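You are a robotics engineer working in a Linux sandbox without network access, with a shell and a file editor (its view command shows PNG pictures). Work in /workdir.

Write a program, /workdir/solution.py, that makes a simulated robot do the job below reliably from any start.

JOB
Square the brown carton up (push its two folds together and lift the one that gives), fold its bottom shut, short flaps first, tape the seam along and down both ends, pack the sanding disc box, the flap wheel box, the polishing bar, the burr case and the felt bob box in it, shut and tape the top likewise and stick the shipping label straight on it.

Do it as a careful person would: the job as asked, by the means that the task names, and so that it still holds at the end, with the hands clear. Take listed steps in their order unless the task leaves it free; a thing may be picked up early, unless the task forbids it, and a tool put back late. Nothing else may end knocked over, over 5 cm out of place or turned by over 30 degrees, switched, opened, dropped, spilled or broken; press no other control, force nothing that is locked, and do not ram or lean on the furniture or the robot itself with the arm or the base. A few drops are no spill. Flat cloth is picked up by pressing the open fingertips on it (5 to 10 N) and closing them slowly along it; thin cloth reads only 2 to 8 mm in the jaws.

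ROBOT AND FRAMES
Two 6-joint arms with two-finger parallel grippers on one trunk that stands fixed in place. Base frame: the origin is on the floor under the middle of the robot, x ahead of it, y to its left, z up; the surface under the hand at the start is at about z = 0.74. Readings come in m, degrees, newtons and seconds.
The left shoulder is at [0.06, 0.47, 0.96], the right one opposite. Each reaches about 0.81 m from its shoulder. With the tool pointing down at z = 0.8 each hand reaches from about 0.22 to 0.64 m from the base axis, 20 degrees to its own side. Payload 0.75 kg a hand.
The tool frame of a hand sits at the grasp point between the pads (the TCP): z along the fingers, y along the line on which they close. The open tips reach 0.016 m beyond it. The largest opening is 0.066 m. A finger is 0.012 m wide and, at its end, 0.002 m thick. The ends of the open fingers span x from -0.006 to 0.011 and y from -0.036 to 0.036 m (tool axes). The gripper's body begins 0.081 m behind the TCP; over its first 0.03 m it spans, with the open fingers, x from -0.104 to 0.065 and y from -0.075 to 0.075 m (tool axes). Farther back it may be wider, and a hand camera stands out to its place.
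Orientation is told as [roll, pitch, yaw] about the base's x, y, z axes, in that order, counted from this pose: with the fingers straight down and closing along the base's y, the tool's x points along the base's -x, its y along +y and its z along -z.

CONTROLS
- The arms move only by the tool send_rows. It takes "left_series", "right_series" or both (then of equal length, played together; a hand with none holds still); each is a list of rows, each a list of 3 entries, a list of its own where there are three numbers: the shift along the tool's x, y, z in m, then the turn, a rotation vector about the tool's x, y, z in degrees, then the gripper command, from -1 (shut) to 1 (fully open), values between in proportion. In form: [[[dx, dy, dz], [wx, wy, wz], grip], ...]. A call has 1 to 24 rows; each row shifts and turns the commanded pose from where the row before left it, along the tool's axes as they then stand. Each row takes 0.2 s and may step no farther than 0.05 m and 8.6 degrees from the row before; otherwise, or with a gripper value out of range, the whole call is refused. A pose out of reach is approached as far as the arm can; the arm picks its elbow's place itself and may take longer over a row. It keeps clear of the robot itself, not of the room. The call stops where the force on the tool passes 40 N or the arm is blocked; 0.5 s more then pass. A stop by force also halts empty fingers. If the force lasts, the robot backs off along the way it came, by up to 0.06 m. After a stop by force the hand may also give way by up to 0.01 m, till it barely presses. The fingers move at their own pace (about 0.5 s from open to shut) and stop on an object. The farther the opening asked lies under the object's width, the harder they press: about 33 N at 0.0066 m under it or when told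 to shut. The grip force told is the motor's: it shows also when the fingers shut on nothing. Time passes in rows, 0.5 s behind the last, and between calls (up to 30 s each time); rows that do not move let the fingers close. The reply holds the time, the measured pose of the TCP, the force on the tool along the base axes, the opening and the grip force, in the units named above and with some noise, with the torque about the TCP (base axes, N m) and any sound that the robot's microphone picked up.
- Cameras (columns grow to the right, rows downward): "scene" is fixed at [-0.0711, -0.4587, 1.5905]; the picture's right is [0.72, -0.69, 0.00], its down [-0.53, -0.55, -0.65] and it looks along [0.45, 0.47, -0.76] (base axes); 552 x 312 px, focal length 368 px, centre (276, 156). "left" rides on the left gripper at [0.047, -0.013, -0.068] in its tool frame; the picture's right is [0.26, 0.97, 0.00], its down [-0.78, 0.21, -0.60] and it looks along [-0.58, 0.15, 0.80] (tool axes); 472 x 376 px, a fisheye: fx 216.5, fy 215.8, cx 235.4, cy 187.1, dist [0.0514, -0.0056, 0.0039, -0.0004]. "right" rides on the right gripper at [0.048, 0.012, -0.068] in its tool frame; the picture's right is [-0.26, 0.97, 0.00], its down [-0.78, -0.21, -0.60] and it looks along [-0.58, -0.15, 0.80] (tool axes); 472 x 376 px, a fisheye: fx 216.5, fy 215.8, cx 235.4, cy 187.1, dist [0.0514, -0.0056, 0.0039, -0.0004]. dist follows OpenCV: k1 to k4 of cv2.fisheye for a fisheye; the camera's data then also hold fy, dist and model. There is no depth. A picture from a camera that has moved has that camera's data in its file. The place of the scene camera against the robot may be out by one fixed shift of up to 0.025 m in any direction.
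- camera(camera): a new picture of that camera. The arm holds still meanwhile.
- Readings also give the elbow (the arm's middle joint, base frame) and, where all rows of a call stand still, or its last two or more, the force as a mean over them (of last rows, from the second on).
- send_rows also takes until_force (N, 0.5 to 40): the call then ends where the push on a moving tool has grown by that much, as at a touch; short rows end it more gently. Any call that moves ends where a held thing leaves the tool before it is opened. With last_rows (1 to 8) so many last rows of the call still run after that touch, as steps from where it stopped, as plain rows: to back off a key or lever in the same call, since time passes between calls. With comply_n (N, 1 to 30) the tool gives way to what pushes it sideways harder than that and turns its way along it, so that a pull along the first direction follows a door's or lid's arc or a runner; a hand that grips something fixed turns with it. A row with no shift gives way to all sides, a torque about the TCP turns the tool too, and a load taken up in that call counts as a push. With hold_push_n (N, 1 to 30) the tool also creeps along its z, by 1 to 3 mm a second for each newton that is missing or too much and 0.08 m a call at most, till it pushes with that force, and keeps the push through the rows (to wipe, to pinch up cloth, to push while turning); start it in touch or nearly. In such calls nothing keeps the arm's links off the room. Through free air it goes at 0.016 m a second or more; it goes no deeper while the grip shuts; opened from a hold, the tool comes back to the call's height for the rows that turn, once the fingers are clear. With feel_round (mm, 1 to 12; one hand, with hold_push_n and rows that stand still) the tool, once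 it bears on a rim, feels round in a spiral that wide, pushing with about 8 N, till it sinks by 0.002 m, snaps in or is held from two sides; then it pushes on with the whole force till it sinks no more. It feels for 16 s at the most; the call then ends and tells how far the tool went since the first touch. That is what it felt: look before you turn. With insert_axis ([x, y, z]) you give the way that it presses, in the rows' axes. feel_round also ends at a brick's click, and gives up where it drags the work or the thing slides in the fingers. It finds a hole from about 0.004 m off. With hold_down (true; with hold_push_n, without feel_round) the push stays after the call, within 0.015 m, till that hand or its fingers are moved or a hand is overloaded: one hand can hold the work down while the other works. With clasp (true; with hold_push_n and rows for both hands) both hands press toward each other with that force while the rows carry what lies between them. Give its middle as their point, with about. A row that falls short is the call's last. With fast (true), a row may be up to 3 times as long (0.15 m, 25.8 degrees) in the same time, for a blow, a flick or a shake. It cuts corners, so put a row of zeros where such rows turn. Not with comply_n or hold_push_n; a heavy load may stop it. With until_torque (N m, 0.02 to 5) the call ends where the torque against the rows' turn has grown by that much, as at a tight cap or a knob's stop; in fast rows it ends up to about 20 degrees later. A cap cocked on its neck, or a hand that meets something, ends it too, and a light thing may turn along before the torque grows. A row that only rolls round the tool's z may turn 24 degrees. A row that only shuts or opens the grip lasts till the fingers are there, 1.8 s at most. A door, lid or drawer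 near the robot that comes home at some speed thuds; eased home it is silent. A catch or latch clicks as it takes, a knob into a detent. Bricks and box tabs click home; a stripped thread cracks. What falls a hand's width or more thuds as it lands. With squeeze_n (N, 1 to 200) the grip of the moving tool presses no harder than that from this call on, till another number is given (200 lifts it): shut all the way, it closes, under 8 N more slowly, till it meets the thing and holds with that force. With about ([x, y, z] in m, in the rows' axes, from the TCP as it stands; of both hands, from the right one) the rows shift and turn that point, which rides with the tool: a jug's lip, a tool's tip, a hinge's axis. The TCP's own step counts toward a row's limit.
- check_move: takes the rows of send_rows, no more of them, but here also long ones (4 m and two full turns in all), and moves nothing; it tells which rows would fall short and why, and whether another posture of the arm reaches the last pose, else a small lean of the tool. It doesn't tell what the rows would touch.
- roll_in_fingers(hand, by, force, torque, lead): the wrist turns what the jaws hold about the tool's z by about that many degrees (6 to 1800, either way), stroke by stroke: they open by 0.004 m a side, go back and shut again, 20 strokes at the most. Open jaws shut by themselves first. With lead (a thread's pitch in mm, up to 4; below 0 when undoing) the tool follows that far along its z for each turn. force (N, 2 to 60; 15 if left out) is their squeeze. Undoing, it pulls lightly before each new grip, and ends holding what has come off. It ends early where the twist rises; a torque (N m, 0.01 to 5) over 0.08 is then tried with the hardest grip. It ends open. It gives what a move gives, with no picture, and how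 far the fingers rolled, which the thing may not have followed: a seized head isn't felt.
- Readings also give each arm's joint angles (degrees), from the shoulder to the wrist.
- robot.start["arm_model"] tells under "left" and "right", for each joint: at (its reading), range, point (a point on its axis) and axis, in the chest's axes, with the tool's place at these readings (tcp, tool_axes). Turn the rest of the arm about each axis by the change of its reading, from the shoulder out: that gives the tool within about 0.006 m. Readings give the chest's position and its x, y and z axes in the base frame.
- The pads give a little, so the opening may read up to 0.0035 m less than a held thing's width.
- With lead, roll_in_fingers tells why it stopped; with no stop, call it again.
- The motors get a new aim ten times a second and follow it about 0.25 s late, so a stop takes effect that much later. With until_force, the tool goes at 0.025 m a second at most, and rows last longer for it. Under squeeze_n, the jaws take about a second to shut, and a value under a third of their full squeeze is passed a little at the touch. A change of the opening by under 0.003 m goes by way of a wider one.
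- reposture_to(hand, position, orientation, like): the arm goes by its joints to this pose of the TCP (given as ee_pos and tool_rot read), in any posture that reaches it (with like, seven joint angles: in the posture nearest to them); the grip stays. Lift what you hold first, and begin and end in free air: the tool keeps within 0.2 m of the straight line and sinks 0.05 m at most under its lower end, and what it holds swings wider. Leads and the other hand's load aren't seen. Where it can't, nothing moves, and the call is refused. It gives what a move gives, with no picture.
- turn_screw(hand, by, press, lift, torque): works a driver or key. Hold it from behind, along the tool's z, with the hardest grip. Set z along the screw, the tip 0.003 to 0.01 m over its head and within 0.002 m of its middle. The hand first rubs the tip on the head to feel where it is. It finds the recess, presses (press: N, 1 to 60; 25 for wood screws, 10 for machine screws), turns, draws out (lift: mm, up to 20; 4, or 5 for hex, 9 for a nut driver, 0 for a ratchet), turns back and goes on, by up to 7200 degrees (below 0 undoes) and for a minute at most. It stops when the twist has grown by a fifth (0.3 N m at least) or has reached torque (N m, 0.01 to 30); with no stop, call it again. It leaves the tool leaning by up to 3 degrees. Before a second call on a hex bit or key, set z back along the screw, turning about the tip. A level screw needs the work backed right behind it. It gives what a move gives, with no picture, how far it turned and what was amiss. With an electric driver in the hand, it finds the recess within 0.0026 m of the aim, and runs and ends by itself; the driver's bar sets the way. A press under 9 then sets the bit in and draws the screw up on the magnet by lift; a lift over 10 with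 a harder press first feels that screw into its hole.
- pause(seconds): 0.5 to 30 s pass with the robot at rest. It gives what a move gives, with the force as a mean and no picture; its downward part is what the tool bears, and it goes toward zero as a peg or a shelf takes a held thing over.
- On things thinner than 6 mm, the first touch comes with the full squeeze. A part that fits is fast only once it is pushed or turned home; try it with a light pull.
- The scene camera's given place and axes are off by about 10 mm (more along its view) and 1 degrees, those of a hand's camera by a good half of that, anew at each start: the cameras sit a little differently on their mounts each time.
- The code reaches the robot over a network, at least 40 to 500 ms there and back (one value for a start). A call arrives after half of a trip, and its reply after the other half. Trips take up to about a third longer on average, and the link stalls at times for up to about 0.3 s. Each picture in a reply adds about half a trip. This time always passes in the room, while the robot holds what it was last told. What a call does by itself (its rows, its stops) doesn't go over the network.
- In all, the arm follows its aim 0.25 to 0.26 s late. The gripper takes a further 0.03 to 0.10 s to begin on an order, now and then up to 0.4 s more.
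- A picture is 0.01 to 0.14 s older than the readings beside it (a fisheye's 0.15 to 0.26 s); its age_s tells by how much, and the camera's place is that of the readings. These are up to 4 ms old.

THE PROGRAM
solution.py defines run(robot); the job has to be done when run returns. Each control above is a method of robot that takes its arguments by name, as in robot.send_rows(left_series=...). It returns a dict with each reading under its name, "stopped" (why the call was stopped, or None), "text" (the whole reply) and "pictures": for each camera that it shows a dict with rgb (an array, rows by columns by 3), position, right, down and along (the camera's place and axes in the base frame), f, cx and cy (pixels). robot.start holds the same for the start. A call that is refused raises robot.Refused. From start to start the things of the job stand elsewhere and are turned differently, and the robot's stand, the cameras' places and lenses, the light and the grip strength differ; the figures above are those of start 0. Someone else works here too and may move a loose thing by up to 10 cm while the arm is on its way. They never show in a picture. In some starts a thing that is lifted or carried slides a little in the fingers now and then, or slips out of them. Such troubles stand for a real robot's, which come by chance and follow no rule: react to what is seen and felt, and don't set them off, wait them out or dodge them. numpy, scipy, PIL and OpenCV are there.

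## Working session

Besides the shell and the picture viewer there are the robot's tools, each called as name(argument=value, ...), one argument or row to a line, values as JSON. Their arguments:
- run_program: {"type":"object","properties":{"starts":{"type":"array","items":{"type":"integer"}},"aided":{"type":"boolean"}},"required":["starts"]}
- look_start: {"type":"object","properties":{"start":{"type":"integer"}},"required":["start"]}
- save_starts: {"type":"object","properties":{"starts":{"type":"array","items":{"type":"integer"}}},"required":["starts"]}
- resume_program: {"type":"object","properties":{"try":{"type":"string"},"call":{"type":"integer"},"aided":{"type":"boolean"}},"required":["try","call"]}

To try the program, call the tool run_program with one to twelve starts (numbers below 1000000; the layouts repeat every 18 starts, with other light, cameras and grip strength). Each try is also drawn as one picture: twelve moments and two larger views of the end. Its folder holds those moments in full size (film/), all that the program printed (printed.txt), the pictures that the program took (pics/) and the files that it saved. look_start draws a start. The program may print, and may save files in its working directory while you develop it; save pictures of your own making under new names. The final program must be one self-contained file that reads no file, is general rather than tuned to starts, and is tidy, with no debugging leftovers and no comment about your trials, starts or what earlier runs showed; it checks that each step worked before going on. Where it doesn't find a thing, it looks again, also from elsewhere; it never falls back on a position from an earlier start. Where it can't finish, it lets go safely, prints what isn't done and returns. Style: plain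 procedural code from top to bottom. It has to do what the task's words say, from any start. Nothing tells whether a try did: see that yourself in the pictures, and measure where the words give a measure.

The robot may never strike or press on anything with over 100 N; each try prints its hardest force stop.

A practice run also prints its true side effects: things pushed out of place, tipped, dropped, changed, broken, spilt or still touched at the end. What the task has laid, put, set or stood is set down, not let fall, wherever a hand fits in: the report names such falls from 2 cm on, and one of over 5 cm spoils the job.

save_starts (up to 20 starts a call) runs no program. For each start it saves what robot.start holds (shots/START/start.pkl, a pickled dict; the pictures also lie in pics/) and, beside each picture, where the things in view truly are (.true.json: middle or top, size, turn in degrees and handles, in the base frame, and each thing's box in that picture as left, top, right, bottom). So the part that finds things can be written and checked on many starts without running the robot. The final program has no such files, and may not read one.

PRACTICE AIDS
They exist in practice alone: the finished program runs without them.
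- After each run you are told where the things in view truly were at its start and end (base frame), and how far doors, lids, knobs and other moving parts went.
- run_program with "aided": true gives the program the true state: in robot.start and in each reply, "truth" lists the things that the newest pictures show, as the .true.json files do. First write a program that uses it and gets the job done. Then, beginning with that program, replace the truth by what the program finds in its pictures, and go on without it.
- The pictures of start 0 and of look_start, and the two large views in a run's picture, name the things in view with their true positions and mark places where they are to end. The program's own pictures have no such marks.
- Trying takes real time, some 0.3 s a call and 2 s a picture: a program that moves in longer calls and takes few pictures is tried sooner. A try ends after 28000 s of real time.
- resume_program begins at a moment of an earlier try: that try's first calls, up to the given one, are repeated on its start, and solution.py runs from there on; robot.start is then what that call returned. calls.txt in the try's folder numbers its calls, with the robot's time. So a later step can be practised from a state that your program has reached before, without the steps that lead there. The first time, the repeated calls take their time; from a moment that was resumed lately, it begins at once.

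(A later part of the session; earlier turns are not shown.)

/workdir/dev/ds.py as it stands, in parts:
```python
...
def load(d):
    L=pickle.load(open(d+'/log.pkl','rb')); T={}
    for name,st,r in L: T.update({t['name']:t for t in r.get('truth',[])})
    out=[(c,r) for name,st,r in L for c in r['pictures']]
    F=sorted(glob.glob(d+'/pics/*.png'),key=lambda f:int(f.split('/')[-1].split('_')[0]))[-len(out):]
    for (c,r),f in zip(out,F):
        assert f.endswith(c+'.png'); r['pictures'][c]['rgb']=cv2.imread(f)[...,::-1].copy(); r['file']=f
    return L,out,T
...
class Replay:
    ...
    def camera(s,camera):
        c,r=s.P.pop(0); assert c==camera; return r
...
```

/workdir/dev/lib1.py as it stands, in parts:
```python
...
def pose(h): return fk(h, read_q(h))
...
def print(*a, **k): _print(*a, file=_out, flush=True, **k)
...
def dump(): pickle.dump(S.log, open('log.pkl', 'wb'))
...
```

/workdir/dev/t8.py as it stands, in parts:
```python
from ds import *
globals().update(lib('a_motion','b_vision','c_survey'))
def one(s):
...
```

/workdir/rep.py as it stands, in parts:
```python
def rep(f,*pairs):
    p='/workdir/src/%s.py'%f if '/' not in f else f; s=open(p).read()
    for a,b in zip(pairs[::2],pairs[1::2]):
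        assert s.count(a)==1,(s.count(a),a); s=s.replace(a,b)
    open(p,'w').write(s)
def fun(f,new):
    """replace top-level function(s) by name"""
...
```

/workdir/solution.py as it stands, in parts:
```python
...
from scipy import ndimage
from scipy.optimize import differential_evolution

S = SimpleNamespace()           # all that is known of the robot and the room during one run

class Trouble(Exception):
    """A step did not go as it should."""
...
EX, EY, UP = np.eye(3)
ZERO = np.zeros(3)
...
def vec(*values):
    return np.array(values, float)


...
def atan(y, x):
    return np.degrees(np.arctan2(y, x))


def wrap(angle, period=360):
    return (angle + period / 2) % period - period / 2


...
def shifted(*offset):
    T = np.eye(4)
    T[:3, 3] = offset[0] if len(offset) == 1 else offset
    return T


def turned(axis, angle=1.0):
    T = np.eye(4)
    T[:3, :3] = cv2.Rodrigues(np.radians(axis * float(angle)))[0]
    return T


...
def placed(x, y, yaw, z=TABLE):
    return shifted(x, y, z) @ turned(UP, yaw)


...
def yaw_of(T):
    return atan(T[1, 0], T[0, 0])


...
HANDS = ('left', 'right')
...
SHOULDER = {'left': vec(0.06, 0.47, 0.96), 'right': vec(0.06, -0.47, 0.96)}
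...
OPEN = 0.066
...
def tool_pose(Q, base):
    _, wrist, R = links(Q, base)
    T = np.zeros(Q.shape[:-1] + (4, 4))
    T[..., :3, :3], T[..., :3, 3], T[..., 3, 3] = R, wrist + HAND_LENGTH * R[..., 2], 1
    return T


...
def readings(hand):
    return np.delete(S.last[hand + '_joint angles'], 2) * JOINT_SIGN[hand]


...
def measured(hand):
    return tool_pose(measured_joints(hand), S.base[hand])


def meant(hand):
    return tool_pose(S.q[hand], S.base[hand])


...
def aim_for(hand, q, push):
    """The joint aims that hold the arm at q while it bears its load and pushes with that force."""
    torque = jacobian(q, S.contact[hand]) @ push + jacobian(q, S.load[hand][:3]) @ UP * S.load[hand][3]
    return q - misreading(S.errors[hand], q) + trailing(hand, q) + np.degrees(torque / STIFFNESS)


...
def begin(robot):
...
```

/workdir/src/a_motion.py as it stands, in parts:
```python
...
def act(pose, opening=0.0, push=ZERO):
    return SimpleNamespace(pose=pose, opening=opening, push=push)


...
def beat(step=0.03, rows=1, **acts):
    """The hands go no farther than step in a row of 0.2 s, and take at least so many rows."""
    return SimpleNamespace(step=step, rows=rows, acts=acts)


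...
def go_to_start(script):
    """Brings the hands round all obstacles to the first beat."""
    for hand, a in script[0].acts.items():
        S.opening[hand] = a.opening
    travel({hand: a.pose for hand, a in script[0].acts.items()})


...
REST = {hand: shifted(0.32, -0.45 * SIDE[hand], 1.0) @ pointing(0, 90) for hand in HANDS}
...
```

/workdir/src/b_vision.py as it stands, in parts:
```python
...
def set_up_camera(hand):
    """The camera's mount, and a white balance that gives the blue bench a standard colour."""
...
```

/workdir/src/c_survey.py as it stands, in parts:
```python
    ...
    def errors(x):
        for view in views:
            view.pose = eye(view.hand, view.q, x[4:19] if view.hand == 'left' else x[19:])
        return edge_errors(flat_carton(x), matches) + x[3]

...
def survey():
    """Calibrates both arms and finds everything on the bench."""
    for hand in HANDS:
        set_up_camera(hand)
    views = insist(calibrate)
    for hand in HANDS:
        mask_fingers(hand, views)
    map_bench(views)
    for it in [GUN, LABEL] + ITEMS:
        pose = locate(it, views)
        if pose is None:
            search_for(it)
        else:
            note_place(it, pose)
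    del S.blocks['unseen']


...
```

```bash
cd /workdir && cat src/f_*.py src/g_*.py src/x_data.py dev/mock.py dev/explain.py rep.py
```

```text
# ---------------------------------------------------------------- packing

PITCHES = range(-24, 43, 6)


def item_hold(it, pitch):
    """The tool's pose in an item's frame: across its width, leaning along its length."""
    depth = min(0.009, it.size[2] - 0.016)
    return shifted(0, 0, it.size[2] / 2 - depth) @ pointing(0, 90 - pitch) @ shifted(-0.0025, 0, -0.007)


def picking(it, hand, pitch, turn):
    T, wide = S.pose[it.name] @ turned(UP, turn) @ item_hold(it, pitch), min(OPEN, it.size[1] + 0.018)
    return [beat(step, **{hand: act(T @ shifted(0, 0, -back), opening)})
            for back, opening, step in ((0.08, OPEN, 0.03), (0.04, wide, 0.012), (0, wide, 0.008))]


def placing(it, hand, pitch, turn, roll, mirror):
    """Sets an item down on its inner edge, with the hand leaning toward the carton's middle."""
    x, y = it.slot * mirror
    half = np.sign(y) * it.size[1] / 2
    T = (level_frame(S.box) @ shifted(x, y - half, 0.001 - SHORT_HINGE) @ turned(EX, np.sign(y) * roll)
         @ shifted(0, half, it.size[2] / 2) @ turned(UP, turn) @ item_hold(it, pitch))
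    inward = level_frame(S.box)[:3, :3] @ vec(-0.1 * x, -0.15 * y, 0)
    ways = [(inward + 0.19 * UP, 0, 0), (inward + 0.055 * UP, 0, 0.018), (0.04 * UP, 0, 0.007), (ZERO, 0, 0.005),
            (0.03 * UP + inward, it.size[1] + 0.007, 0.005), (inward + 0.17 * UP, it.size[1] + 0.007, 0.025)]
    return [beat(step, **{hand: act(shifted(way) @ T, opening)}) for way, opening, step in ways]


def hand_for(it):
    return 'left' if S.pose[it.name][1, 3] > 0 else 'right'


def packing_plan(it, mirror):
    """The best scripts to pick an item up and to set it in its slot, the hand's pitch on it, and their strain."""
    hand = hand_for(it)
    walls = [(T @ shifted(0, 0.02, 0), half + [0, 0.02, 0]) for k, (T, half) in enumerate(carton_blocks(S.box)) if k % 3 < 2]
    around, within = blocks_but(it.name), walls + [b for name in S.packed for b in S.blocks[name]]
    turns = range(0, 360, 90 if it.size[0] == it.size[1] else 180)

    def best(scripts, blocks):
        return min(((strain(trace(script), blocks), script) for script in scripts), key=lambda tried: tried[0])

    plans = []
    for pitch in PITCHES:
        pick = best([picking(it, hand, pitch, turn) for turn in turns], around)
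        place = best([placing(it, hand, pitch, turn, roll, mirror) for turn in (0, 180) for roll in (15, 21)], within)
        plans.append((pick[1], place[1], pitch, pick[0] + place[0]))
    return min(plans, key=lambda plan: plan[3])


def in_carton(it, hand):
    """Looks into the carton, and notes the item as packed if it lies there."""
    T = level_frame(S.box)
    view, = look(T[:3, 3], [hand], 80, 0.27)
    places = apply(inverse(T), on_level(view, np.argwhere(np.isin(view.kind, it.colours))[:, ::-1], TABLE + 0.008 + it.size[2]))
    places = places[(np.abs(places[:, :2]) < [HALF_LENGTH, HALF_WIDTH]).all(1)]
    if len(places) < 200:
        return False
    note_place(it, T @ shifted(np.median(places, axis=0) - it.size[2] / 2 * UP))
    S.packed.append(it.name)
    return True


def pack_item(it, mirror):
    hand = hand_for(it)
    travel({OTHER[hand]: REST[OTHER[hand]]})
    pick, place, pitch, _ = hover_over(it, hand, lambda: packing_plan(it, mirror))
    carry_out(pick)
    if abs(set_jaws(hand, 0, squeeze_n=20) + 0.002 - it.size[1]) > 0.005:
        set_jaws(hand, OPEN)
        raise Trouble('the fingers have missed the %s' % it.name)
    S.load[hand] = load_of(apply(inverse(item_hold(it, pitch)), corners_of(it.shape)), 1)
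    del S.blocks[it.name]
    try:
        perform([beat(0.015, **{hand: act(shifted(0, 0, 0.07) @ meant(hand))})])
        carry_out(place[:4])
    finally:
        S.load[hand] = load_of()
    set_jaws(hand, it.size[1] + 0.007, squeeze_n=200)
    perform(place[4:])
    if not in_carton(it, hand):
        raise Trouble('the %s is not in the carton' % it.name)


def reaching_in():
    """Stands for the packing when a place for the carton is chosen: each hand upright over its middle."""
    return [job([beat(**{hand: touch(vec(0, 0, z), pointing(90 + 90 * SIDE[hand], 90))}) for z in (-0.03, 0.15)]) for hand in HANDS]


def pack():
    mirror = min(CORNERS[::2, :2], key=lambda signs: sum(packing_plan(it, signs)[3] for it in ITEMS))
    for it in ITEMS:
        insist(pack_item, it, mirror)
        see_carton()
    for it in ITEMS:
        del S.blocks[it.name]


# ---------------------------------------------------------------- the label

LABEL_PLACE = shifted(0, HALF_WIDTH / 2, LID)


def pinch(style, x, z, opening=0.0):
    """The left hand on the label's free end, moved by x and z in the label's frame."""
    skew, pitch, roll = style
    return touch(vec(x - 0.032, 0, z), pointing(skew, pitch, math.copysign(90, roll)), opening)


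def peeling(style):
    return [beat(left=pinch(style, -0.05, 0.03, 0.026)), beat(0.01, left=pinch(style, -0.028, 0, 0.026)),
            beat(0.006, left=pinch(style, 0, 0, 0.026)), beat(rows=5, left=pinch(style, 0, 0)),
            beat(0.004, left=pinch(style, -0.014, 0.01)), beat(0.005, left=pinch(style, -0.034, 0.03)),
            beat(0.01, left=pinch(style, -0.06, 0.09))]


def sticking(style):
    """The right hand pins the label down while the left lets go, and then dabs it on all along."""
    def finger(x, z, force=0):
        return touch(vec(x, 0, z), pointing(107, 55), 0, -force * UP, x=0.0085)

    script = [beat(left=pinch(style, 0.008, 0.07), right=finger(0.06, 0.09)), beat(0.01, left=pinch(style, 0.008, 0.045)),
              beat(0.005, left=pinch(style, 0, 0.009), right=finger(0.025, 0.04)), beat(0.006, right=finger(0.025, 0)),
              beat(rows=3, right=finger(0.025, -0.001, 6)), beat(rows=4, left=pinch(style, 0, 0.011, 0.01)),
              beat(0.004, left=pinch(style, -0.03, 0.011, 0.01)), beat(left=pinch(style, -0.08, 0.07, 0.01))]
    for x in (0.025, 0.039, 0.012, 0, -0.013, -0.026, -0.039):
        script += [beat(0.015, right=finger(x, 0.012)), beat(0.005, right=finger(x, -0.001)),
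                   beat(rows=3, right=finger(x, -0.001, 7)), beat(0.005, right=finger(x, 0.012))]
    return script + [beat(right=finger(0, 0.07))]


def stick_label():
    travel({'right': REST['right']})
    source, place = find(LABEL, 'left'), level_frame(S.box) @ LABEL_PLACE

    def cost(x):
        return (strain(trace(peeling(x)), blocks_but(LABEL.name), source)
                + strain(trace(sticking(x)[:8]), blocks_but('carton'), place) + abs(x[0]) / 25 + abs(x[1] - 22) / 15)

    style, _ = best_figures(cost, [0, 22, 1], [-30, 20, -1], [30, 36, 1], 12)
    carry_out(set_at(source, peeling(style)))
    go_to_start(set_at(place, sticking(style)))
    look(place[:3, 3] + 0.05 * UP, ['right'], 55, 0.22)
    carry_out(set_at(place, sticking(style)))
    see_carton()
    look(place[:3, 3], ['right'], 70, 0.22)


# ---------------------------------------------------------------- the job

def square_up():
    S.drags = 0
    work_until(lambda: abs(S.box[SHEAR]) < 15, open_carton, tries=6)


def turn_over():
    tip_carton()
    tip_carton(job(spreading()[0]), job(short_folding()[0]), *reaching_in())


STEPS = [('finding the things', survey),
         ('squaring the carton up', square_up),
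         ('turning it bottom up', lambda: tip_carton(job(short_folding()[0]))),
         ('folding the short bottom flaps', fold_short_flaps),
         ('folding the long bottom flaps', fold_long_flaps),
         ('taping the bottom', tape_seam),
         ('turning it top up', turn_over),
         ('spreading the top flaps', spread_long_flaps),
         ('packing the five things', pack),
         ('folding the short top flaps', fold_short_flaps),
         ('folding the long top flaps', fold_long_flaps),
         ('taping the top', tape_seam),
         ('sticking the label on', stick_label)]


def run(robot):
    begin(robot)
    S.packed = []
    for k, (_, step) in enumerate(STEPS):
        try:
            step()
        except (Trouble, robot.Refused) as trouble:
            print('Stopped, as %s. Not done: %s.' % (trouble, ', '.join(name for name, _ in STEPS[k:])))
            break
    go_to_start([beat(**{hand: act(REST[hand], OPEN) for hand in HANDS})])
import pickle
LOG = []
def frame(z, x):
    z = unit(z); x = unit(x - z * (x @ z)); T = np.eye(4); T[:3, :3] = np.column_stack([x, cross(z, x), z]); return T
class Tap:
    def __init__(s, robot): s.r = robot; s.start = robot.start
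    def __getattr__(s, name):
        def call(**k):
            r = getattr(s.r, name)(**k)
            d = {a: b for a, b in r.items() if a not in ('pictures', 'text')}
            d['pictures'] = {c: {a: b for a, b in p.items() if a != 'rgb'} for c, p in r.get('pictures', {}).items()}
            LOG.append((name, {a: {h: np.array(b) for h, b in getattr(S, a).items()} for a in ('q', 'aim', 'way', 'bias')}, d)); return r
        return call
def home(h): return shifted(0.32, -0.45 * SIDE[h], 1.0) @ frame(-UP, -EX)
def main():
    travel({h: home(h) for h in HANDS}); S.robot.camera(camera='scene')
    for h in HANDS: S.robot.camera(camera=h)
    travel({h: shifted(0.36, 0.03 - 0.2 * SIDE[h], 1.0) @ frame(-UP, -EX) for h in HANDS})
    T = {}
    for h in HANDS: T.update({t['name']: t for t in S.robot.camera(camera=h)['truth']})
    c = T.get('brown carton'); 
    centre = vec(*c['centre']) + 0.075 * vec(cos(c['yaw']), sin(c['yaw']), 0) if c else vec(0.4, 0.03, 0.745)
    rng = np.random.default_rng(int(S.last['left_joint angles'][0] * 10 + centre[0] * 1e4))
    for h in HANDS:
        views = []
        while len(views) < 22:
            wide = len(views) % 3 == 0
            q = rng.uniform(LOWEST + 8, HIGHEST - 5); q[0] = rng.uniform(15, 85) * SIDE[h]
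            T_ = tool_pose(q, S.base[h]); d = apply(inverse(T_), centre) - vec(0.047, 0.012 * SIDE[h], -0.068)
            a = atan(-d[0], d[2]); b = atan(d[1], norm(d[[0, 2]])) + 5 * SIDE[h]
            if not (0.22 < norm(d) < 0.42 and 0 < a < (55 if wide else 30) and abs(b) < (12 if a > 30 else 25)): continue
            if wide and T_[2, 2] < -0.55: continue
            if apply(T_, vec(0.047, 0, -0.068))[2] < TABLE + 0.5 * norm(d): continue
            if gaps(*body(h, q, hand_points(OPEN)), blocks_but()).min() < 0.03: continue
            views.append(q)
        travel({OTHER[h]: home(OTHER[h])})
        while views:
            q = views.pop(int(np.argmin([np.abs(v - S.q[h]).max() for v in views])))
            travel({h: tool_pose(q, S.base[h])}); S.robot.camera(camera=h)
def run(robot):
    begin(Tap(robot))
    try: main()
    except Exception:
        import traceback; print(traceback.format_exc()[-600:], S.last['text'][:300])
    pickle.dump(LOG, open('log.pkl', 'wb'))
# kinematic mock with perception replaced by truth/expectation.  usage: mock.py starts... [-n last_step] [-v]
import os
os.environ['OMP_NUM_THREADS']=os.environ['OPENBLAS_NUM_THREADS']='1'
import sys,pickle,json,time,glob,numpy as np,traceback
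np.set_printoptions(precision=3,suppress=True,linewidth=200)
for f in sorted(glob.glob('/workdir/src/[a-w]_*.py')): exec(compile(open(f).read(),f,'exec'))
exec(open('/workdir/dev/explain.py').read())
LAY=pickle.load(open('/workdir/dev/layouts.pkl','rb')); OUT=[]
def say(*a): OUT.append(' '.join(map(str,a)))
class R:
    t=0; Refused=KeyboardInterrupt; pics=0
    def rep(s):
        r=dict(s.start,stopped=None,text='t:',t=round(s.t,1))
        for h in HANDS:
            r[h+'_joint angles']=np.insert(S.q[h]*JOINT_SIGN[h],2,0)
            near=min(ITEMS+[GUN],key=lambda it:norm(apply(S.pose[it.name],-.09*EX*(it is GUN))-meant(h)[:3,3])); r[h+'_grip_width']=S.opening[h] or (.018 if near is GUN else near.size[1])
            if len(S.load[h].points): r[h+'_grip_width']=S.last[h+'_grip_width']
        return r
    def send_rows(s,left_series=(),right_series=(),**k):
        for r in [*left_series,*right_series]: assert norm(np.array(r[0]))<=.05 and norm(np.array(r[1]))<=8.6 and abs(r[2])<=1,r
        s.t+=.8+.2*len(left_series or right_series); return s.rep()
    def pause(s,seconds): s.t+=seconds; return s.rep()
def take_view(h): S.robot.pics+=1
def see_carton(*a): look(level_frame(S.box)[:3,3],HANDS,42,.34); believe(S.box)
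def locate(it,views): return S.pose[it.name]
def refine(it,x,views): return S.pose[it.name],1
evidence=lambda *a:0; support=lambda *a:0; fit_edges=lambda it,sh,x,g,*a:g; agreement=lambda *a:(1,1)
def in_carton(it,hand):
    look(level_frame(S.box)[:3,3],[hand],80,.27); note_place(it,level_frame(S.box)@shifted(*(it.slot*S.mirror),it.size[2]/2-.044)); S.packed.append(it.name); return True
_pi=pack_item
def pack_item(it,mirror): S.mirror=mirror; p=packing_plan(it,mirror); VERB and say('  ',it.name,mirror,p[2:]); _pi(it,mirror)
def back_off(): say('  TROUBLE',traceback.format_exc().split('\n')[-2])
_co=carry_out
def carry_out(script):
    who=[f.name for f in traceback.extract_stack() if f.name not in('work','carry_out','insist')][-1]
    m=explain(trace(script),blocks_but('carton',*[it.name for it in ITEMS if who=='pack_item'],*[GUN.name]*('gun' in who),*['label']*('label' in who)),S.load)
    if VERB or m[0][0]<.12: say('  ',who,' '.join('%s=%.2f'%(n,v) for v,n in m[:4] if v<(.8 if VERB else .3)))
    _co(script)
def one(s):
    OUT.clear(); t0=time.time(); r=R(); r.start=pickle.load(open(f'/workdir/shots/{s}/start.pkl','rb')); begin(r); S.packed=[]; L=LAY[s]
    del S.blocks['unseen']; S.edge=L['edge']; S.blocks['leaflet']=L['leaflet']
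    for it in [GUN,LABEL]+ITEMS: note_place(it,L[it.name])
    believe(changed(FLAT,slice(3),L['flat'])); travel(REST); say('== %d'%s,L['flat'],'edge',round(S.edge,2))
    for name,step in STEPS[1:LAST+1]:
        t=time.time(); b=S.box
        try: step()
        except Exception: say(traceback.format_exc()[-700:]); break
        if VERB or (b[:3]!=S.box[:3]).any(): say(' ',name,S.box[:3],'sim',round(r.t),'cpu',round(time.time()-t))
    say(' total sim',round(r.t),'pics',r.pics,'cpu',round(time.time()-t0)); print('\n'.join(OUT),flush=True)
A=sys.argv[1:]; VERB='-v' in A; LAST=99
if '-n' in A: LAST=int(A.pop(A.index('-n')+1))
if __name__=='__main__':
    from multiprocessing import Pool
    Pool(2).map(one,[int(a) for a in A if a.isdigit()],1)
def explain(traces, blocks, loads, T=np.eye(4)):
    out, bodies = [], []
    names = {id(b): n[:6] for n, bs in [('robot', ROBOT_PARTS), *S.blocks.items()] for b in bs}
    for hand, (poses, _, openings) in traces.items():
        Q = joints_for(hand, T @ poses); bodies.append(body(hand, Q, openings, loads.get(hand, load_of()))); h = hand[0]; n = len(Q)
        M = np.minimum(Q - LOWEST, HIGHEST - Q) / EASE
        out += [(M[:, j].min(), '%s.q%d(%d)@%d/%d' % (h, j + 1, Q[M[:, j].argmin(), j], M[:, j].argmin(), n)) for j in range(6)]
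        G = (gaps(*bodies[-1], blocks) - .002) / .012
        out += [(G[:, j].min(), '%s.%s@%d/%d' % (h, names.get(id(b), 'b%d' % j), G[:, j].argmin(), n)) for j, b in enumerate(blocks)]
        if n > 1: D = np.abs(np.diff(Q, axis=0)).max(1); out.append(((80 - D.max()) / 25, '%s.jump@%d/%d' % (h, D.argmax(), n)))
        out.append(((bodies[-1][0][:, len(FINGERS):len(FINGERS) + len(HAND_BODY), 2].min() - TABLE - .003) / .006, h + '.table'))
    if len(bodies) == 2: g = gap_between(*bodies) / .012; out.append((g.min(), 'hands@%d/%d' % (g.argmin(), n)))
    return sorted(out)
def rep(f,*pairs):
    p='/workdir/src/%s.py'%f if '/' not in f else f; s=open(p).read()
    for a,b in zip(pairs[::2],pairs[1::2]):
        assert s.count(a)==1,(s.count(a),a); s=s.replace(a,b)
    open(p,'w').write(s)
def fun(f,new):
    """replace top-level function(s) by name"""
    import re
    p='/workdir/src/%s.py'%f; s=open(p).read(); last=None
    for part in re.split(r'\n\n\n(?=def )',new.strip('\n')):
        name=re.match(r'def (\w+)',part).group(1); m=re.search(r'^def %s\(.*?(?=\n\n\n|\n?\Z)'%name,s,re.S|re.M)
        if m: s=s[:m.start()]+part+s[m.end():]; last=m.start()+len(part)
        else:
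            last=len(s.rstrip('\n')) if last is None else last; s=s[:last]+'\n\n\n'+part+s[last:]; last+=3+len(part)
    open(p,'w').write(s)
```

```bash
cd /workdir && ls runs | tail -15 && ls runs/043_start0 && cat b.py o.sh c.sh last.sh mont.py crop.py && python -c "
import pickle
L=pickle.load(open('runs/043_start0/log.pkl','rb'))
print(L[3][2].keys())
for t in L[6][2].get('truth',[]): print(t)
"; head -5 runs/043_start0/calls.txt; cat dev/ds.py
```

```text
040_start13
041_start13
042_start13
043_start0
043_start1
043_start10
043_start11
043_start2
043_start3
043_start4
043_start5
043_start6
043_start7
043_start8
043_start9
calls.txt
film
film.png
log.pkl
pics
printed.txt
solution.py
#!/usr/bin/env python3
# b.py parts... [@run:call]  -> solution.py
import sys,glob,pickle
src=''
for a in sys.argv[1:]:
    if a.startswith('@'):
        run,call=a[1:].split(':'); d=glob.glob('runs/%03d_*'%int(run))[0]
        t=[float(l.split()[1]) for l in open(d+'/calls.txt') if l.split()[0]==call][0]
        L=pickle.load(open(d+'/log.pkl','rb'))
        c=[r for k,_,r in L if 'state' in r and r['t']<=t+0.051]
        print('resume state at',c[-1]['t'],'for',t,d)
        src+='\nRESUME = %r\n'%(c[-1]['state'],)
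    else: src+=open('dev/%s.py'%a).read()+'\n'
open('solution.py','w').write(src)
compile(src,'s','exec')
#!/bin/bash
date +%T; R=$(ls -d runs/* | tail -1); cat $R/out.txt; tail -1 $R/calls.txt; ./last.sh ${1:-1.0} ${2:-3} ${3:-1} ${4:-100}
#!/bin/bash
# c.sh scale x0,y0,x1,y1 camera first count : crops of last run's pictures
R=$(ls -d runs/* | tail -1); date +%T; cut -c1-160 $R/out.txt; ./crop.py $1 $(ls $R/pics/*_$3.png | tail -n +${4:-2} | head -${5:-8} | sed "s/$/:$2/")
#!/bin/bash
# last.sh scale cols [first] [count] : montage of last run's pictures
R=$(ls -d runs/* | tail -1); F=$(ls $R/pics/*.png | grep -v /000_ | tail -n +${3:-1} | head -${4:-100}); python3 mont.py view/a.png $1 $2 $F; echo $R
import sys,cv2,numpy as np,glob
# usage: mont.py out scale cols files...
out,sc,cols=sys.argv[1],float(sys.argv[2]),int(sys.argv[3])
ims=[]
for f in sys.argv[4:]:
    im=cv2.imread(f)
    if f.endswith('left.png') or f.endswith('right.png'): im=im[::-1,::-1]
    im=cv2.resize(im,None,fx=sc,fy=sc,interpolation=cv2.INTER_CUBIC if sc>1 else cv2.INTER_AREA)
    p=f.split('/')
    cv2.putText(im,(p[1] if len(p)>2 else '')+' '+p[-1][:-4],(4,14),0,0.45,(0,255,255),1)
    ims.append(im)
H=max(i.shape[0] for i in ims);W=max(i.shape[1] for i in ims)
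rows=(len(ims)+cols-1)//cols
M=np.zeros((H*rows,W*cols,3),np.uint8)
for k,i in enumerate(ims): M[k//cols*H:k//cols*H+i.shape[0],k%cols*W:k%cols*W+i.shape[1]]=i
cv2.imwrite(out,M)
#!/usr/bin/env python3
# crop.py scale file:x0,y0,x1,y1 ...  -> view/a.png
import sys,cv2,numpy as np
sc=float(sys.argv[1]); ims=[]
for a in sys.argv[2:]:
    f,_,b=a.partition(':'); im=cv2.imread(f)
    if f.endswith('left.png') or f.endswith('right.png'): im=im[::-1,::-1]
    if b: x0,y0,x1,y1=map(int,b.split(',')); im=im[y0:y1,x0:x1]
    ims.append(cv2.resize(im,None,fx=sc,fy=sc,interpolation=cv2.INTER_CUBIC))
H=max(i.shape[0] for i in ims)
cv2.imwrite('view/a.png',np.hstack([np.pad(i,((0,H-i.shape[0]),(0,4),(0,0))) for i in ims]))
dict_keys(['stopped', 'taken', 'truth', 'pictures'])
{'name': 'brown carton', 'centre': [0.416, 0.069, 0.742], 'size': [0.22, 0.096, 0.004], 'yaw': -78.0, 'tilt': 0, 'foot_top_z': [0.74, 0.743]}
{'name': 'sanding disc box', 'centre': [0.366, 0.286, 0.759], 'size': [0.056, 0.056, 0.038], 'yaw': 85.0, 'tilt': 0, 'foot_top_z': [0.74, 0.778]}
{'name': 'brown carton inside', 'top': [0.375, 0.06, 0.818], 'size': [0.208, 0.138], 'yaw': -78.0}
{'name': 'flap wheel box', 'centre': [0.613, 0.482, 0.758], 'size': [0.09, 0.046, 0.036], 'yaw': -36.0, 'tilt': 0, 'foot_top_z': [0.74, 0.776]}
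{'name': 'polishing bar', 'centre': [0.442, 0.352, 0.753], 'size': [0.1, 0.036, 0.026], 'yaw': -75.0, 'tilt': 0, 'foot_top_z': [0.74, 0.766]}
{'name': 'burr case', 'centre': [0.424, -0.353, 0.751], 'size': [0.08, 0.045, 0.022], 'yaw': 5.0, 'tilt': 0, 'foot_top_z': [0.74, 0.762]}
{'name': 'felt bob box', 'centre': [0.446, -0.469, 0.757], 'size': [0.054, 0.044, 0.034], 'yaw': 173.0, 'tilt': 0, 'foot_top_z': [0.74, 0.774]}
{'name': 'shipping label', 'centre': [0.572, 0.32, 0.815], 'size': [0.06, 0.09, 0.0], 'yaw': -108.0, 'tilt': 0, 'foot_top_z': [0.814, 0.816]}
{'name': 'brown carton back bottom flap', 'centre': [0.363, -0.095, 0.751], 'handles': [[0.341, -0.136, 0.751]], 'moves': 'turns', 'axis': [0.21, -0.98, 0.0], 'pivot': [0.4, -0.087, 0.751], 'now': 0.0, 'shut_open': [90.0, 0.0]}
{'name': 'brown carton back wall', 'centre': [0.448, -0.077, 0.751], 'moves': 'turns', 'axis': [-0.98, -0.21, 0.0], 'pivot': [0.47, -0.185, 0.749], 'now': 178.0, 'shut_open': [90.0, 0.0]}
{'name': 'brown carton left wall', 'centre': [0.409, 0.104, 0.748], 'moves': 'turns', 'axis': [-0.98, -0.21, 0.0], 'pivot': [0.425, 0.03, 0.749], 'now': 2.0, 'shut_open': [90.0, 0.0]}
{'name': 'brown carton left bottom flap', 'centre': [0.328, 0.086, 0.748], 'handles': [[0.304, 0.057, 0.749]], 'moves': 'turns', 'axis': [0.21, -0.98, 0.03], 'pivot': [0.366, 0.094, 0.748], 'now': 0.0, 'shut_open': [90.0, 0.0]}
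{'name': 'brown carton left top flap', 'centre': [0.49, 0.121, 0.748], 'handles': [[0.519, 0.127, 0.748]], 'moves': 'turns', 'axis': [-0.21, 0.98, -0.03], 'pivot': [0.452, 0.113, 0.748], 'now': 0.0, 'shut_open': [90.0, 0.0]}
{'name': 'brown carton front bottom flap', 'centre': [0.332, 0.051, 0.742], 'handles': [[0.295, 0.08, 0.742]], 'moves': 'turns', 'axis': [-0.21, 0.98, 0.0], 'pivot': [0.369, 0.059, 0.742], 'now': 0.0, 'shut_open': [90.0, 0.0]}
{'name': 'brown carton back top flap', 'centre': [0.532, -0.06, 0.751], 'handles': [[0.561, -0.053, 0.751]], 'moves': 'turns', 'axis': [-0.21, 0.98, 0.0], 'pivot': [0.495, -0.067, 0.751], 'now': 0.0, 'shut_open': [90.0, 0.0]}
{'name': 'brown carton front top flap', 'centre': [0.501, 0.087, 0.742], 'handles': [[0.53, 0.093, 0.742]], 'moves': 'turns', 'axis': [0.21, -0.98, 0.0], 'pivot': [0.463, 0.079, 0.742], 'now': 0.0, 'shut_open': [90.0, 0.0]}
1 3.0 s send_rows
2 3.2 s camera
3 3.6 s camera
4 3.9 s camera
5 6.5 s send_rows
import os
os.environ['OMP_NUM_THREADS']=os.environ['OPENBLAS_NUM_THREADS']='1'
if os.path.exists('/workdir/view/a.png'): os.remove('/workdir/view/a.png')
import glob,pickle,json,cv2,numpy as np,sys,time
np.set_printoptions(precision=3,suppress=True,linewidth=200)
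def load(d):
    L=pickle.load(open(d+'/log.pkl','rb')); T={}
    for name,st,r in L: T.update({t['name']:t for t in r.get('truth',[])})
    out=[(c,r) for name,st,r in L for c in r['pictures']]
    F=sorted(glob.glob(d+'/pics/*.png'),key=lambda f:int(f.split('/')[-1].split('_')[0]))[-len(out):]
    for (c,r),f in zip(out,F):
        assert f.endswith(c+'.png'); r['pictures'][c]['rgb']=cv2.imread(f)[...,::-1].copy(); r['file']=f
    return L,out,T
def lib(*parts):
    G={}
    for p in parts: exec(compile(open('/workdir/src/%s.py'%p).read(),'/workdir/src/%s.py'%p,'exec'),G)
    return G
class Replay:
    def __init__(s,start,P): s.start=start; s.P=list(P)
    def camera(s,camera):
        c,r=s.P.pop(0); assert c==camera; return r
def flat_truth(T):
    a=np.array(T['brown carton back wall']['centre']); c=np.array(T['brown carton left wall']['centre'])
    u=(a-c)[:2]; u/=np.linalg.norm(u); return np.r_[(a[:2]-.075*u+c[:2]+.11*u)/2,np.degrees(np.arctan2(u[1],u[0]))]
PAL=np.array([(0,0,0),(150,110,80),(120,120,120),(255,255,255),(60,120,170),(0,140,255),(0,255,255),(0,0,255),(0,200,0),(255,0,0),(80,0,80)],'u1')
def sheet(ims,cols,f='/workdir/view/a.png'):
    ims=ims+[ims[0]*0]*(-len(ims)%cols); cv2.imwrite(f,np.vstack([np.hstack(ims[i:i+cols]) for i in range(0,len(ims),cols)]))
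import functools; print=functools.partial(print,flush=True)
```

```bash
cd /workdir && cat > dev/harness.py <<'EOF'


# ================= dev harness
import pickle, base64, zlib, time, traceback
np.set_printoptions(precision=3, suppress=True, linewidth=220)
LOG, TRUTH, OUTF, N = [], {}, [], [CALL0]
def say(*a):
    if not OUTF: OUTF.append(open('out.txt', 'w'))
    OUTF[0].write('%d t%d ' % (N[0], S.last.get('t', 0)) + ' '.join(map(str, a)) + '\n'); OUTF[0].flush()
class Tap:
    def __init__(s, robot): s.r = robot; s.start = robot.start; s.Refused = robot.Refused
    def __getattr__(s, name):
        def call(**k):
            r = getattr(s.r, name)(**k); N[0] += 1
            d = {a: b for a, b in r.items() if a not in ('pictures', 'text')}
            d['pictures'] = {c: {a: b for a, b in p.items() if a != 'rgb'} for c, p in r.get('pictures', {}).items()}
            TRUTH.update({t['name']: dict(t, call=N[0]) for t in r.get('truth', [])})
            who = [f.name for f in traceback.extract_stack()]
            LOG.append((name, dict({a: dict(getattr(S, a)) for a in ('q', 'aim', 'way', 'bias', 'push', 'opening')}, call=N[0], who=who[who.index('run'):]), d))
            if r.get('stopped') or 'out of reach' in r.get('text', ''): say('STOP', r.get('stopped'), r['text'][:160].replace('\n', ' '))
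            if r.get('heard'): say('heard', r['heard'])
            return r
        return call
def true_box():
    T = {n[13:]: t for n, t in TRUTH.items() if n.startswith('brown carton')}
    if '' not in T or 'back wall' not in T: return ''
    old = lambda t: '?' * (t['call'] < N[0] - 2)
    c = (np.array(T['']['centre']) + T['back wall']['centre']) / 2
    ax = max((t for n, t in T.items() if n.endswith('flap') and n[0] in 'fb'), key=lambda t: t['call'])['axis']
    w = max((T[n] for n in T if n.endswith('wall')), key=lambda t: t['call'])
    s = '(%.1f %.1f %.0f)%s yaw %.1f tilt %s wall %s%s' % (*(c * 1000), old(T['']) or old(T['back wall']), wrap(atan(ax[1], ax[0]) + 70, 180) - 70, T[''].get('tilt'), 180 - w['now'] if 'back' in w['name'] else w['now'], old(w))
    for end in ('bottom', 'top'):
        s += ' ' + end[0] + '[' + ' '.join('%d%s' % (T[n]['now'], old(T[n])) if n in T else '-' for n in ['%s %s flap' % (k, end) for k in ('right', 'left', 'back', 'front')]) + ']'
    return s
def show_box(b): return '(%.1f %.1f) yaw %.1f wall %.0f up%s low%s roll %d' % (b[0] * 1000, b[1] * 1000, b[2], 90 - b[3], b[UPPER].round().astype(int), b[LOWER].round().astype(int), b[ROLL])
def save_state():
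    d = {k: v for k, v in vars(S).items() if k != 'robot'}; d['last'] = {k: v for k, v in S.last.items() if k != 'pictures'}
    open('state_%d.pkl' % N[0], 'wb').write(zlib.compress(pickle.dumps(d)))
def caller(): return [f.name for f in traceback.extract_stack() if f.name not in ('work', 'carry_out', 'insist', 'caller', 'wrapped', '<lambda>', 'after_perform', 'perform')][-1]
def after(name, hook):
    f = globals()[name]
    def wrapped(*a, **k):
        t = time.process_time(); r = f(*a, **k); S.cpu = time.process_time() - t; hook(r, *a); return r
    globals()[name] = wrapped
def snap(*cams):
    for c in cams or ['scene']: S.robot.camera(camera=c)
def hands_text(hands): return ' '.join('%s err%s F%s w%.1f' % (h[0], ((measured(h) - meant(h))[:3, 3] * 1000).round().astype(int), np.round(S.last[h + '_ft_force']).astype(int), S.last[h + '_grip_width'] * 1000) for h in hands)
def after_perform(r, script):
    say('  ', caller(), hands_text(sorted({h for b in script for h in b.acts})), '|', true_box() if len(script) > 1 else '')
    if len(script) > 2 and S.step in SNAP: snap()
def after_note(r, it, pose):
    t = TRUTH.get(it.name)
    if t:
        P = placed(*t['centre'][:2], t['yaw'] + 90 * (it is LABEL), t['centre'][2]) @ shifted(vec(.0355, .0105, 0) * (it is GUN))
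    say('   place', it.name, pose[:3, 3], round(yaw_of(pose)), *(['err', ((pose - P)[:3, 3] * 1000).round(1), round(wrap(yaw_of(pose) - yaw_of(P), 90), 1), 'tilt', t.get('tilt')] if t else []))
after('perform', after_perform); after('note_place', after_note)
after('see_carton', lambda r, *a: (say(' SEEN', show_box(S.box), 'cpu %.0f' % S.cpu), TRUTH and say(' TRUE', true_box()), save_state()))
after('calibrate', lambda r: say(' errors', *[S.errors[h][:6].round(1) for h in HANDS], 'bias', *[S.bias[h].round(2) for h in HANDS], '\n SEEN', show_box(S.box), '\n TRUE', true_box()))
after('agreement', lambda r, it, *a: it is CARTON and S.step and say('   agreement %.2f %.2f' % r))
_trouble_init = Trouble.__init__
def _noted(self, *a): _trouble_init(self, *a); say('TROUBLE', *a, [f.name for f in traceback.extract_stack() if f.name != 'wrapped'][-6:-1])
Trouble.__init__ = _noted
def run(robot):
    if RESUME:
        vars(S).update(pickle.loads(zlib.decompress(base64.b64decode(RESUME)))); S.robot = Tap(robot)
    else:
        S.step = 0; S.last = robot.start; begin(Tap(robot)); S.packed = []
    result = 'ok'
    try:
        if 'experiment' in globals(): experiment()
        else:
            for S.step in range(S.step if FIRST is None else FIRST, min(LAST + 1, len(STEPS))):
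                save_state(); say('STEP', S.step, STEPS[S.step][0]); STEPS[S.step][1]()
            S.step += 1; save_state()
            if LAST >= len(STEPS): finish()
    except Trouble as e: result = 'FAILED in %d: %s' % (S.step, e)
    except Exception: result = 'CRASH in %d' % S.step; say(traceback.format_exc()[-1200:])
    say('END', result, 'cpu', round(time.process_time())); print(result)
    pickle.dump(LOG, open('log.pkl', 'wb'))
EOF
cat > mk.py <<'EOF'
#!/usr/bin/env python3
"""mk.py final | mk.py [last=N] [first=N] [snap=1,2] [@run_start:call] [extra.py]"""
import sys,glob,base64
src=''.join(open(f).read() for f in sorted(glob.glob('/workdir/src/[a-w]_*.py')))
A=sys.argv[1:]
if A!=['final']:
    o=dict(a.split('=') for a in A if '=' in a); R=None; call=0
    for a in A:
        if a[0]=='@':
            r,call=a[1:].split(':'); n,s=r.split('_'); d='%03d_start%s'%(int(n),s)
            R=base64.b64encode(open('/workdir/runs/%s/state_%s.pkl'%(d,call),'rb').read()); print('resume',d,call)
    src+='\nRESUME=%r\nCALL0=%s\nLAST=%s\nFIRST=%s\nSNAP=[%s]\n'%(R,call,o.get('last',99),o.get('first'),o.get('snap',''))
    src+=open('/workdir/dev/harness.py').read()
    for a in A:
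        if a.endswith('.py'): src+='\n'+open(a).read()
compile(src,'s','exec'); open('/workdir/solution.py','w').write(src); print(len(src.splitlines()),'lines')
EOF
chmod +x mk.py; mv src/x_data.py dev/x_data.py
python - <<'EOF'
from rep import *
fun('a_motion','''def reset_aims():
    """In free air: sets the commanded poses anew, as they are not told and rows count from them."""
    for hand in HANDS:
        S.aim[hand] = aim_for(hand, S.q[hand], ZERO)
        T = tool_pose(S.aim[hand], SHOULDER[hand])
        angles = Rotation.from_matrix((T @ turned(EY, 180))[:3, :3]).as_euler('xyz', degrees=True)
        try:
            S.last = S.robot.reposture_to(hand=hand, position=T[:3, 3].tolist(), orientation=angles.tolist(),
                                          like=list(S.last[hand + '_joint angles']))
        except S.robot.Refused:
            S.aim[hand] = readings(hand)''')
rep('a_motion','from scipy.optimize import differential_evolution\n','from scipy.optimize import differential_evolution\nfrom scipy.spatial.transform import Rotation\n')
rep('c_survey','''        set_up_camera(hand)
    views''','''        set_up_camera(hand)
    reset_aims()
    views''')
rep('g_label','''    go_to_start([beat(**{hand: act(REST[hand], OPEN) for hand in HANDS})])''','''    finish()''','''def run(robot):''','''def finish():
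    go_to_start([beat(**{hand: act(REST[hand], OPEN) for hand in HANDS})])


def run(robot):''')
EOF
./mk.py last=3 snap=1,2,3
```

```text
1721 lines
```

run_program(
  starts=[0,13,5],
  aided=true,
)

```text
start 0: the program ran to its end; ended at 315 s after 115 calls; force stops 1, the hardest at 40 N; side effects: none; picture: runs/044_start0/film.png
truly, at the start (base frame, m): brown carton middle [0.416, 0.069, 0.742], turned -78.0 degrees; sanding disc box middle [0.366, 0.286, 0.759], turned 85.0 degrees; brown carton inside top [0.375, 0.06, 0.818], turned -78.0 degrees; flap wheel box middle [0.613, 0.482, 0.758], turned -36.0 degrees; polishing bar middle [0.442, 0.352, 0.753], turned -75.0 degrees; burr case middle [0.424, -0.353, 0.751], turned 5.0 degrees; felt bob box middle [0.446, -0.469, 0.757], turned 173.0 degrees; shipping label middle [0.572, 0.32, 0.815], turned -108.0 degrees; brown carton back bottom flap middle [0.363, -0.095, 0.751], turned to 0.0 degrees (shut 90.0, open 0.0); brown carton back wall middle [0.448, -0.077, 0.751], turned to 178.0 degrees (shut 90.0, open 0.0); brown carton front bottom flap middle [0.332, 0.051, 0.742], turned to 0.0 degrees (shut 90.0, open 0.0); brown carton left bottom flap middle [0.328, 0.086, 0.748], turned to 0.0 degrees (shut 90.0, open 0.0); brown carton back top flap middle [0.532, -0.06, 0.751], turned to 0.0 degrees (shut 90.0, open 0.0); brown carton left wall middle [0.409, 0.104, 0.748], turned to 2.0 degrees (shut 90.0, open 0.0); brown carton left top flap middle [0.49, 0.121, 0.748], turned to 0.0 degrees (shut 90.0, open 0.0); red tape gun middle [0.59, -0.223, 0.769], turned 0.0 degrees
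truly, at the end (base frame, m): brown carton middle [0.41, 0.055, 0.742], turned -94.0 degrees; sanding disc box middle [0.393, 0.216, 0.759], turned 95.0 degrees; brown carton inside top [0.368, 0.058, 0.818], turned -94.0 degrees; flap wheel box middle [0.613, 0.482, 0.758], turned -36.0 degrees; polishing bar middle [0.442, 0.352, 0.753], turned -75.0 degrees; burr case middle [0.424, -0.353, 0.751], turned 5.0 degrees; felt bob box middle [0.446, -0.469, 0.757], turned 173.0 degrees; shipping label middle [0.572, 0.32, 0.815], turned -108.0 degrees; brown carton left bottom flap middle [0.33, 0.097, 0.749], turned to -0.7 degrees (shut 90.0, open 0.0); brown carton front bottom flap middle [0.324, 0.062, 0.742], turned to 1.0 degrees (shut 90.0, open 0.0); brown carton right bottom flap middle [0.313, -0.123, 0.745], turned to 0.2 degrees (shut 90.0, open 0.0); brown carton back bottom flap middle [0.312, -0.088, 0.751], turned to 0.2 degrees (shut 90.0, open 0.0); brown carton left wall middle [0.413, 0.09, 0.748], turned to 2.0 degrees (shut 90.0, open 0.0); brown carton right wall middle [0.396, -0.13, 0.744], turned to 2.0 degrees (shut 90.0, open 0.0); brown carton back wall middle [0.398, -0.094, 0.751], turned to 178.0 degrees (shut 90.0, open 0.0); brown carton left top flap middle [0.495, 0.084, 0.748], turned to 0.1 degrees (shut 90.0, open 0.0)
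truly, parts that move: brown carton back bottom flap turns from 90 (shut) to 0 (open) degrees: 0 at the start, 0 to 0.2 on the way, 0.2 at the end; brown carton back wall turns from 90 (shut) to 0 (open) degrees: 178 at the start, 178 to 178 on the way, 178 at the end; brown carton front bottom flap turns from 90 (shut) to 0 (open) degrees: 0 at the start, 0 to 1.1 on the way, 1 at the end; brown carton left bottom flap turns from 90 (shut) to 0 (open) degrees: 0 at the start, -0.7 to 0 on the way, -0.7 at the end; brown carton back top flap turns from 90 (shut) to 0 (open) degrees: 0 at the start, -0.7 to 0 on the way, -0.7 at the end; brown carton left wall turns from 90 (shut) to 0 (open) degrees: 2 at the start, 2 to 2 on the way, 2 at the end; brown carton left top flap turns from 90 (shut) to 0 (open) degrees: 0 at the start, 0 to 0.2 on the way, 0.1 at the end; brown carton front top flap turns from 90 (shut) to 0 (open) degrees: 0 at the start, 0 to 0.5 on the way, 0.2 at the end
FAILED in 1: the carton does not take the shape that it should

start 13: the program ran to its end; ended at 294 s after 105 calls; force stops 3, the hardest at 45 N; side effects: none; picture: runs/044_start13/film.png
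truly, at the start (base frame, m): brown carton middle [0.345, 0.15, 0.742], turned -90.0 degrees; sanding disc box middle [0.244, 0.519, 0.759], turned 133.0 degrees; brown carton inside top [0.303, 0.15, 0.818], turned -90.0 degrees; flap wheel box middle [0.354, 0.532, 0.758], turned -36.0 degrees; polishing bar middle [0.556, 0.234, 0.753], turned 130.0 degrees; burr case middle [0.271, -0.387, 0.751], turned 114.0 degrees; felt bob box middle [0.384, -0.366, 0.757], turned -19.0 degrees; shipping label middle [0.473, 0.395, 0.815], turned -90.0 degrees; brown carton back wall middle [0.345, 0.0, 0.751], turned to 178.0 degrees (shut 90.0, open 0.0); brown carton back top flap middle [0.431, 0.0, 0.751], turned to 0.0 degrees (shut 90.0, open 0.0); brown carton back bottom flap middle [0.259, 0.0, 0.751], turned to 0.0 degrees (shut 90.0, open 0.0); brown carton front top flap middle [0.431, 0.15, 0.742], turned to 0.0 degrees (shut 90.0, open 0.0); brown carton left wall middle [0.345, 0.185, 0.748], turned to 2.0 degrees (shut 90.0, open 0.0); brown carton front bottom flap middle [0.259, 0.15, 0.742], turned to 0.0 degrees (shut 90.0, open 0.0); brown carton left top flap middle [0.428, 0.185, 0.748], turned to 0.0 degrees (shut 90.0, open 0.0); red tape gun middle [0.363, -0.215, 0.769], turned 0.0 degrees
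truly, at the end (base frame, m): brown carton middle [0.332, 0.162, 0.742], turned -86.0 degrees; sanding disc box middle [0.244, 0.519, 0.759], turned 133.0 degrees; brown carton inside top [0.29, 0.16, 0.818], turned -86.0 degrees; flap wheel box middle [0.354, 0.532, 0.758], turned -36.0 degrees; polishing bar middle [0.556, 0.234, 0.753], turned 130.0 degrees; burr case middle [0.271, -0.387, 0.751], turned 114.0 degrees; felt bob box middle [0.384, -0.366, 0.757], turned -19.0 degrees; shipping label middle [0.473, 0.395, 0.815], turned -90.0 degrees; brown carton left bottom flap middle [0.248, 0.192, 0.748], turned to -0.1 degrees (shut 90.0, open 0.0); brown carton front bottom flap middle [0.246, 0.157, 0.742], turned to 0.5 degrees (shut 90.0, open 0.0); brown carton left wall middle [0.33, 0.197, 0.748], turned to 2.0 degrees (shut 90.0, open 0.0); brown carton right bottom flap middle [0.261, -0.028, 0.745], turned to 0.4 degrees (shut 90.0, open 0.0); brown carton back bottom flap middle [0.255, 0.007, 0.751], turned to -0.0 degrees (shut 90.0, open 0.0); red tape gun middle [0.363, -0.215, 0.769], turned 0.0 degrees; brown carton right wall middle [0.343, -0.023, 0.744], turned to 2.0 degrees (shut 90.0, open 0.0); brown carton back wall middle [0.341, 0.013, 0.751], turned to 178.0 degrees (shut 90.0, open 0.0)
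truly, parts that move: brown carton back wall turns from 90 (shut) to 0 (open) degrees: 178 at the start, 178 to 178 on the way, 178 at the end; brown carton back top flap turns from 90 (shut) to 0 (open) degrees: 0 at the start, 0 to 0.2 on the way, 0.2 at the end; brown carton back bottom flap turns from 90 (shut) to 0 (open) degrees: 0 at the start, 0 to 0.9 on the way, -0 at the end; brown carton front top flap turns from 90 (shut) to 0 (open) degrees: 0 at the start, 0 to 0.6 on the way, 0.6 at the end; brown carton left wall turns from 90 (shut) to 0 (open) degrees: 2 at the start, 2 to 2 on the way, 2 at the end; brown carton front bottom flap turns from 90 (shut) to 0 (open) degrees: 0 at the start, -0.5 to 1.3 on the way, 0.5 at the end; brown carton left top flap turns from 90 (shut) to 0 (open) degrees: 0 at the start, -0.3 to 0 on the way, -0.2 at the end; brown carton left bottom flap turns from 90 (shut) to 0 (open) degrees: 0 at the start, -1.1 to 0.5 on the way, -0.1 at the end
FAILED in 1: the carton does not take the shape that it should

start 5: the program ran to its end; ended at 280 s after 112 calls; force stops 3, the hardest at 41 N; side effects: none; picture: runs/044_start5/film.png
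truly, at the start (base frame, m): brown carton middle [0.314, 0.129, 0.742], turned -80.0 degrees; sanding disc box middle [0.217, 0.325, 0.759], turned -117.0 degrees; brown carton inside top [0.273, 0.121, 0.818], turned -80.0 degrees; flap wheel box middle [0.332, 0.39, 0.758], turned 84.0 degrees; polishing bar middle [0.242, 0.57, 0.753], turned -93.0 degrees; burr case middle [0.422, -0.354, 0.751], turned 5.0 degrees; felt bob box middle [0.224, -0.393, 0.757], turned -86.0 degrees; shipping label middle [0.479, 0.358, 0.815], turned -105.0 degrees; label feeder middle [0.516, 0.348, 0.777], turned -105.0 degrees; brown carton left top flap middle [0.389, 0.178, 0.748], turned to 0.0 degrees (shut 90.0, open 0.0); red tape gun middle [0.42, -0.195, 0.769], turned 2.0 degrees; brown carton left wall middle [0.308, 0.163, 0.748], turned to 2.0 degrees (shut 90.0, open 0.0); brown carton front top flap middle [0.399, 0.144, 0.742], turned to 0.0 degrees (shut 90.0, open 0.0); brown carton left bottom flap middle [0.227, 0.149, 0.748], turned to 0.0 degrees (shut 90.0, open 0.0); depth sleeve middle [0.415, -0.82, 0.797], turned -90.0 degrees; brown carton front bottom flap middle [0.229, 0.113, 0.742], turned to 0.0 degrees (shut 90.0, open 0.0)
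truly, at the end (base frame, m): brown carton middle [0.327, 0.16, 0.742], turned -84.0 degrees; sanding disc box middle [0.217, 0.325, 0.759], turned -117.0 degrees; brown carton inside top [0.285, 0.155, 0.819], turned -84.0 degrees; flap wheel box middle [0.332, 0.39, 0.758], turned 84.0 degrees; polishing bar middle [0.242, 0.57, 0.753], turned -93.0 degrees; burr case middle [0.422, -0.354, 0.751], turned 5.0 degrees; felt bob box middle [0.224, -0.393, 0.757], turned -86.0 degrees; shipping label middle [0.479, 0.358, 0.815], turned -105.0 degrees; brown carton left bottom flap middle [0.241, 0.185, 0.748], turned to 0.4 degrees (shut 90.0, open 0.0); brown carton front bottom flap middle [0.241, 0.15, 0.742], turned to -0.1 degrees (shut 90.0, open 0.0); brown carton left wall middle [0.323, 0.195, 0.748], turned to 2.0 degrees (shut 90.0, open 0.0); brown carton right bottom flap middle [0.265, -0.033, 0.744], turned to -0.4 degrees (shut 90.0, open 0.0); brown carton back bottom flap middle [0.257, 0.001, 0.751], turned to 0.9 degrees (shut 90.0, open 0.0); brown carton right wall middle [0.347, -0.024, 0.745], turned to 2.0 degrees (shut 90.0, open 0.0); brown carton back wall middle [0.343, 0.011, 0.751], turned to 178.0 degrees (shut 90.0, open 0.0); brown carton left top flap middle [0.405, 0.204, 0.748], turned to -0.2 degrees (shut 90.0, open 0.0)
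truly, parts that move: brown carton left top flap turns from 90 (shut) to 0 (open) degrees: 0 at the start, -0.4 to 0 on the way, -0.2 at the end; brown carton left wall turns from 90 (shut) to 0 (open) degrees: 2 at the start, 2 to 2 on the way, 2 at the end; brown carton front top flap turns from 90 (shut) to 0 (open) degrees: 0 at the start, 0 to 0.7 on the way, 0.6 at the end; brown carton left bottom flap turns from 90 (shut) to 0 (open) degrees: 0 at the start, 0 to 0.4 on the way, 0.4 at the end; brown carton front bottom flap turns from 90 (shut) to 0 (open) degrees: 0 at the start, -0.1 to 0.2 on the way, -0.1 at the end; brown carton right wall turns from 90 (shut) to 0 (open) degrees: 2 at the start, 2 to 2 on the way, 2 at the end; brown carton right bottom flap turns from 90 (shut) to 0 (open) degrees: -0 at the start, -0.4 to -0 on the way, -0.4 at the end; brown carton back wall turns from 90 (shut) to 0 (open) degrees: 178 at the start, 178 to 178 on the way, 178 at the end
FAILED in 1: the carton does not take the shape that it should
```

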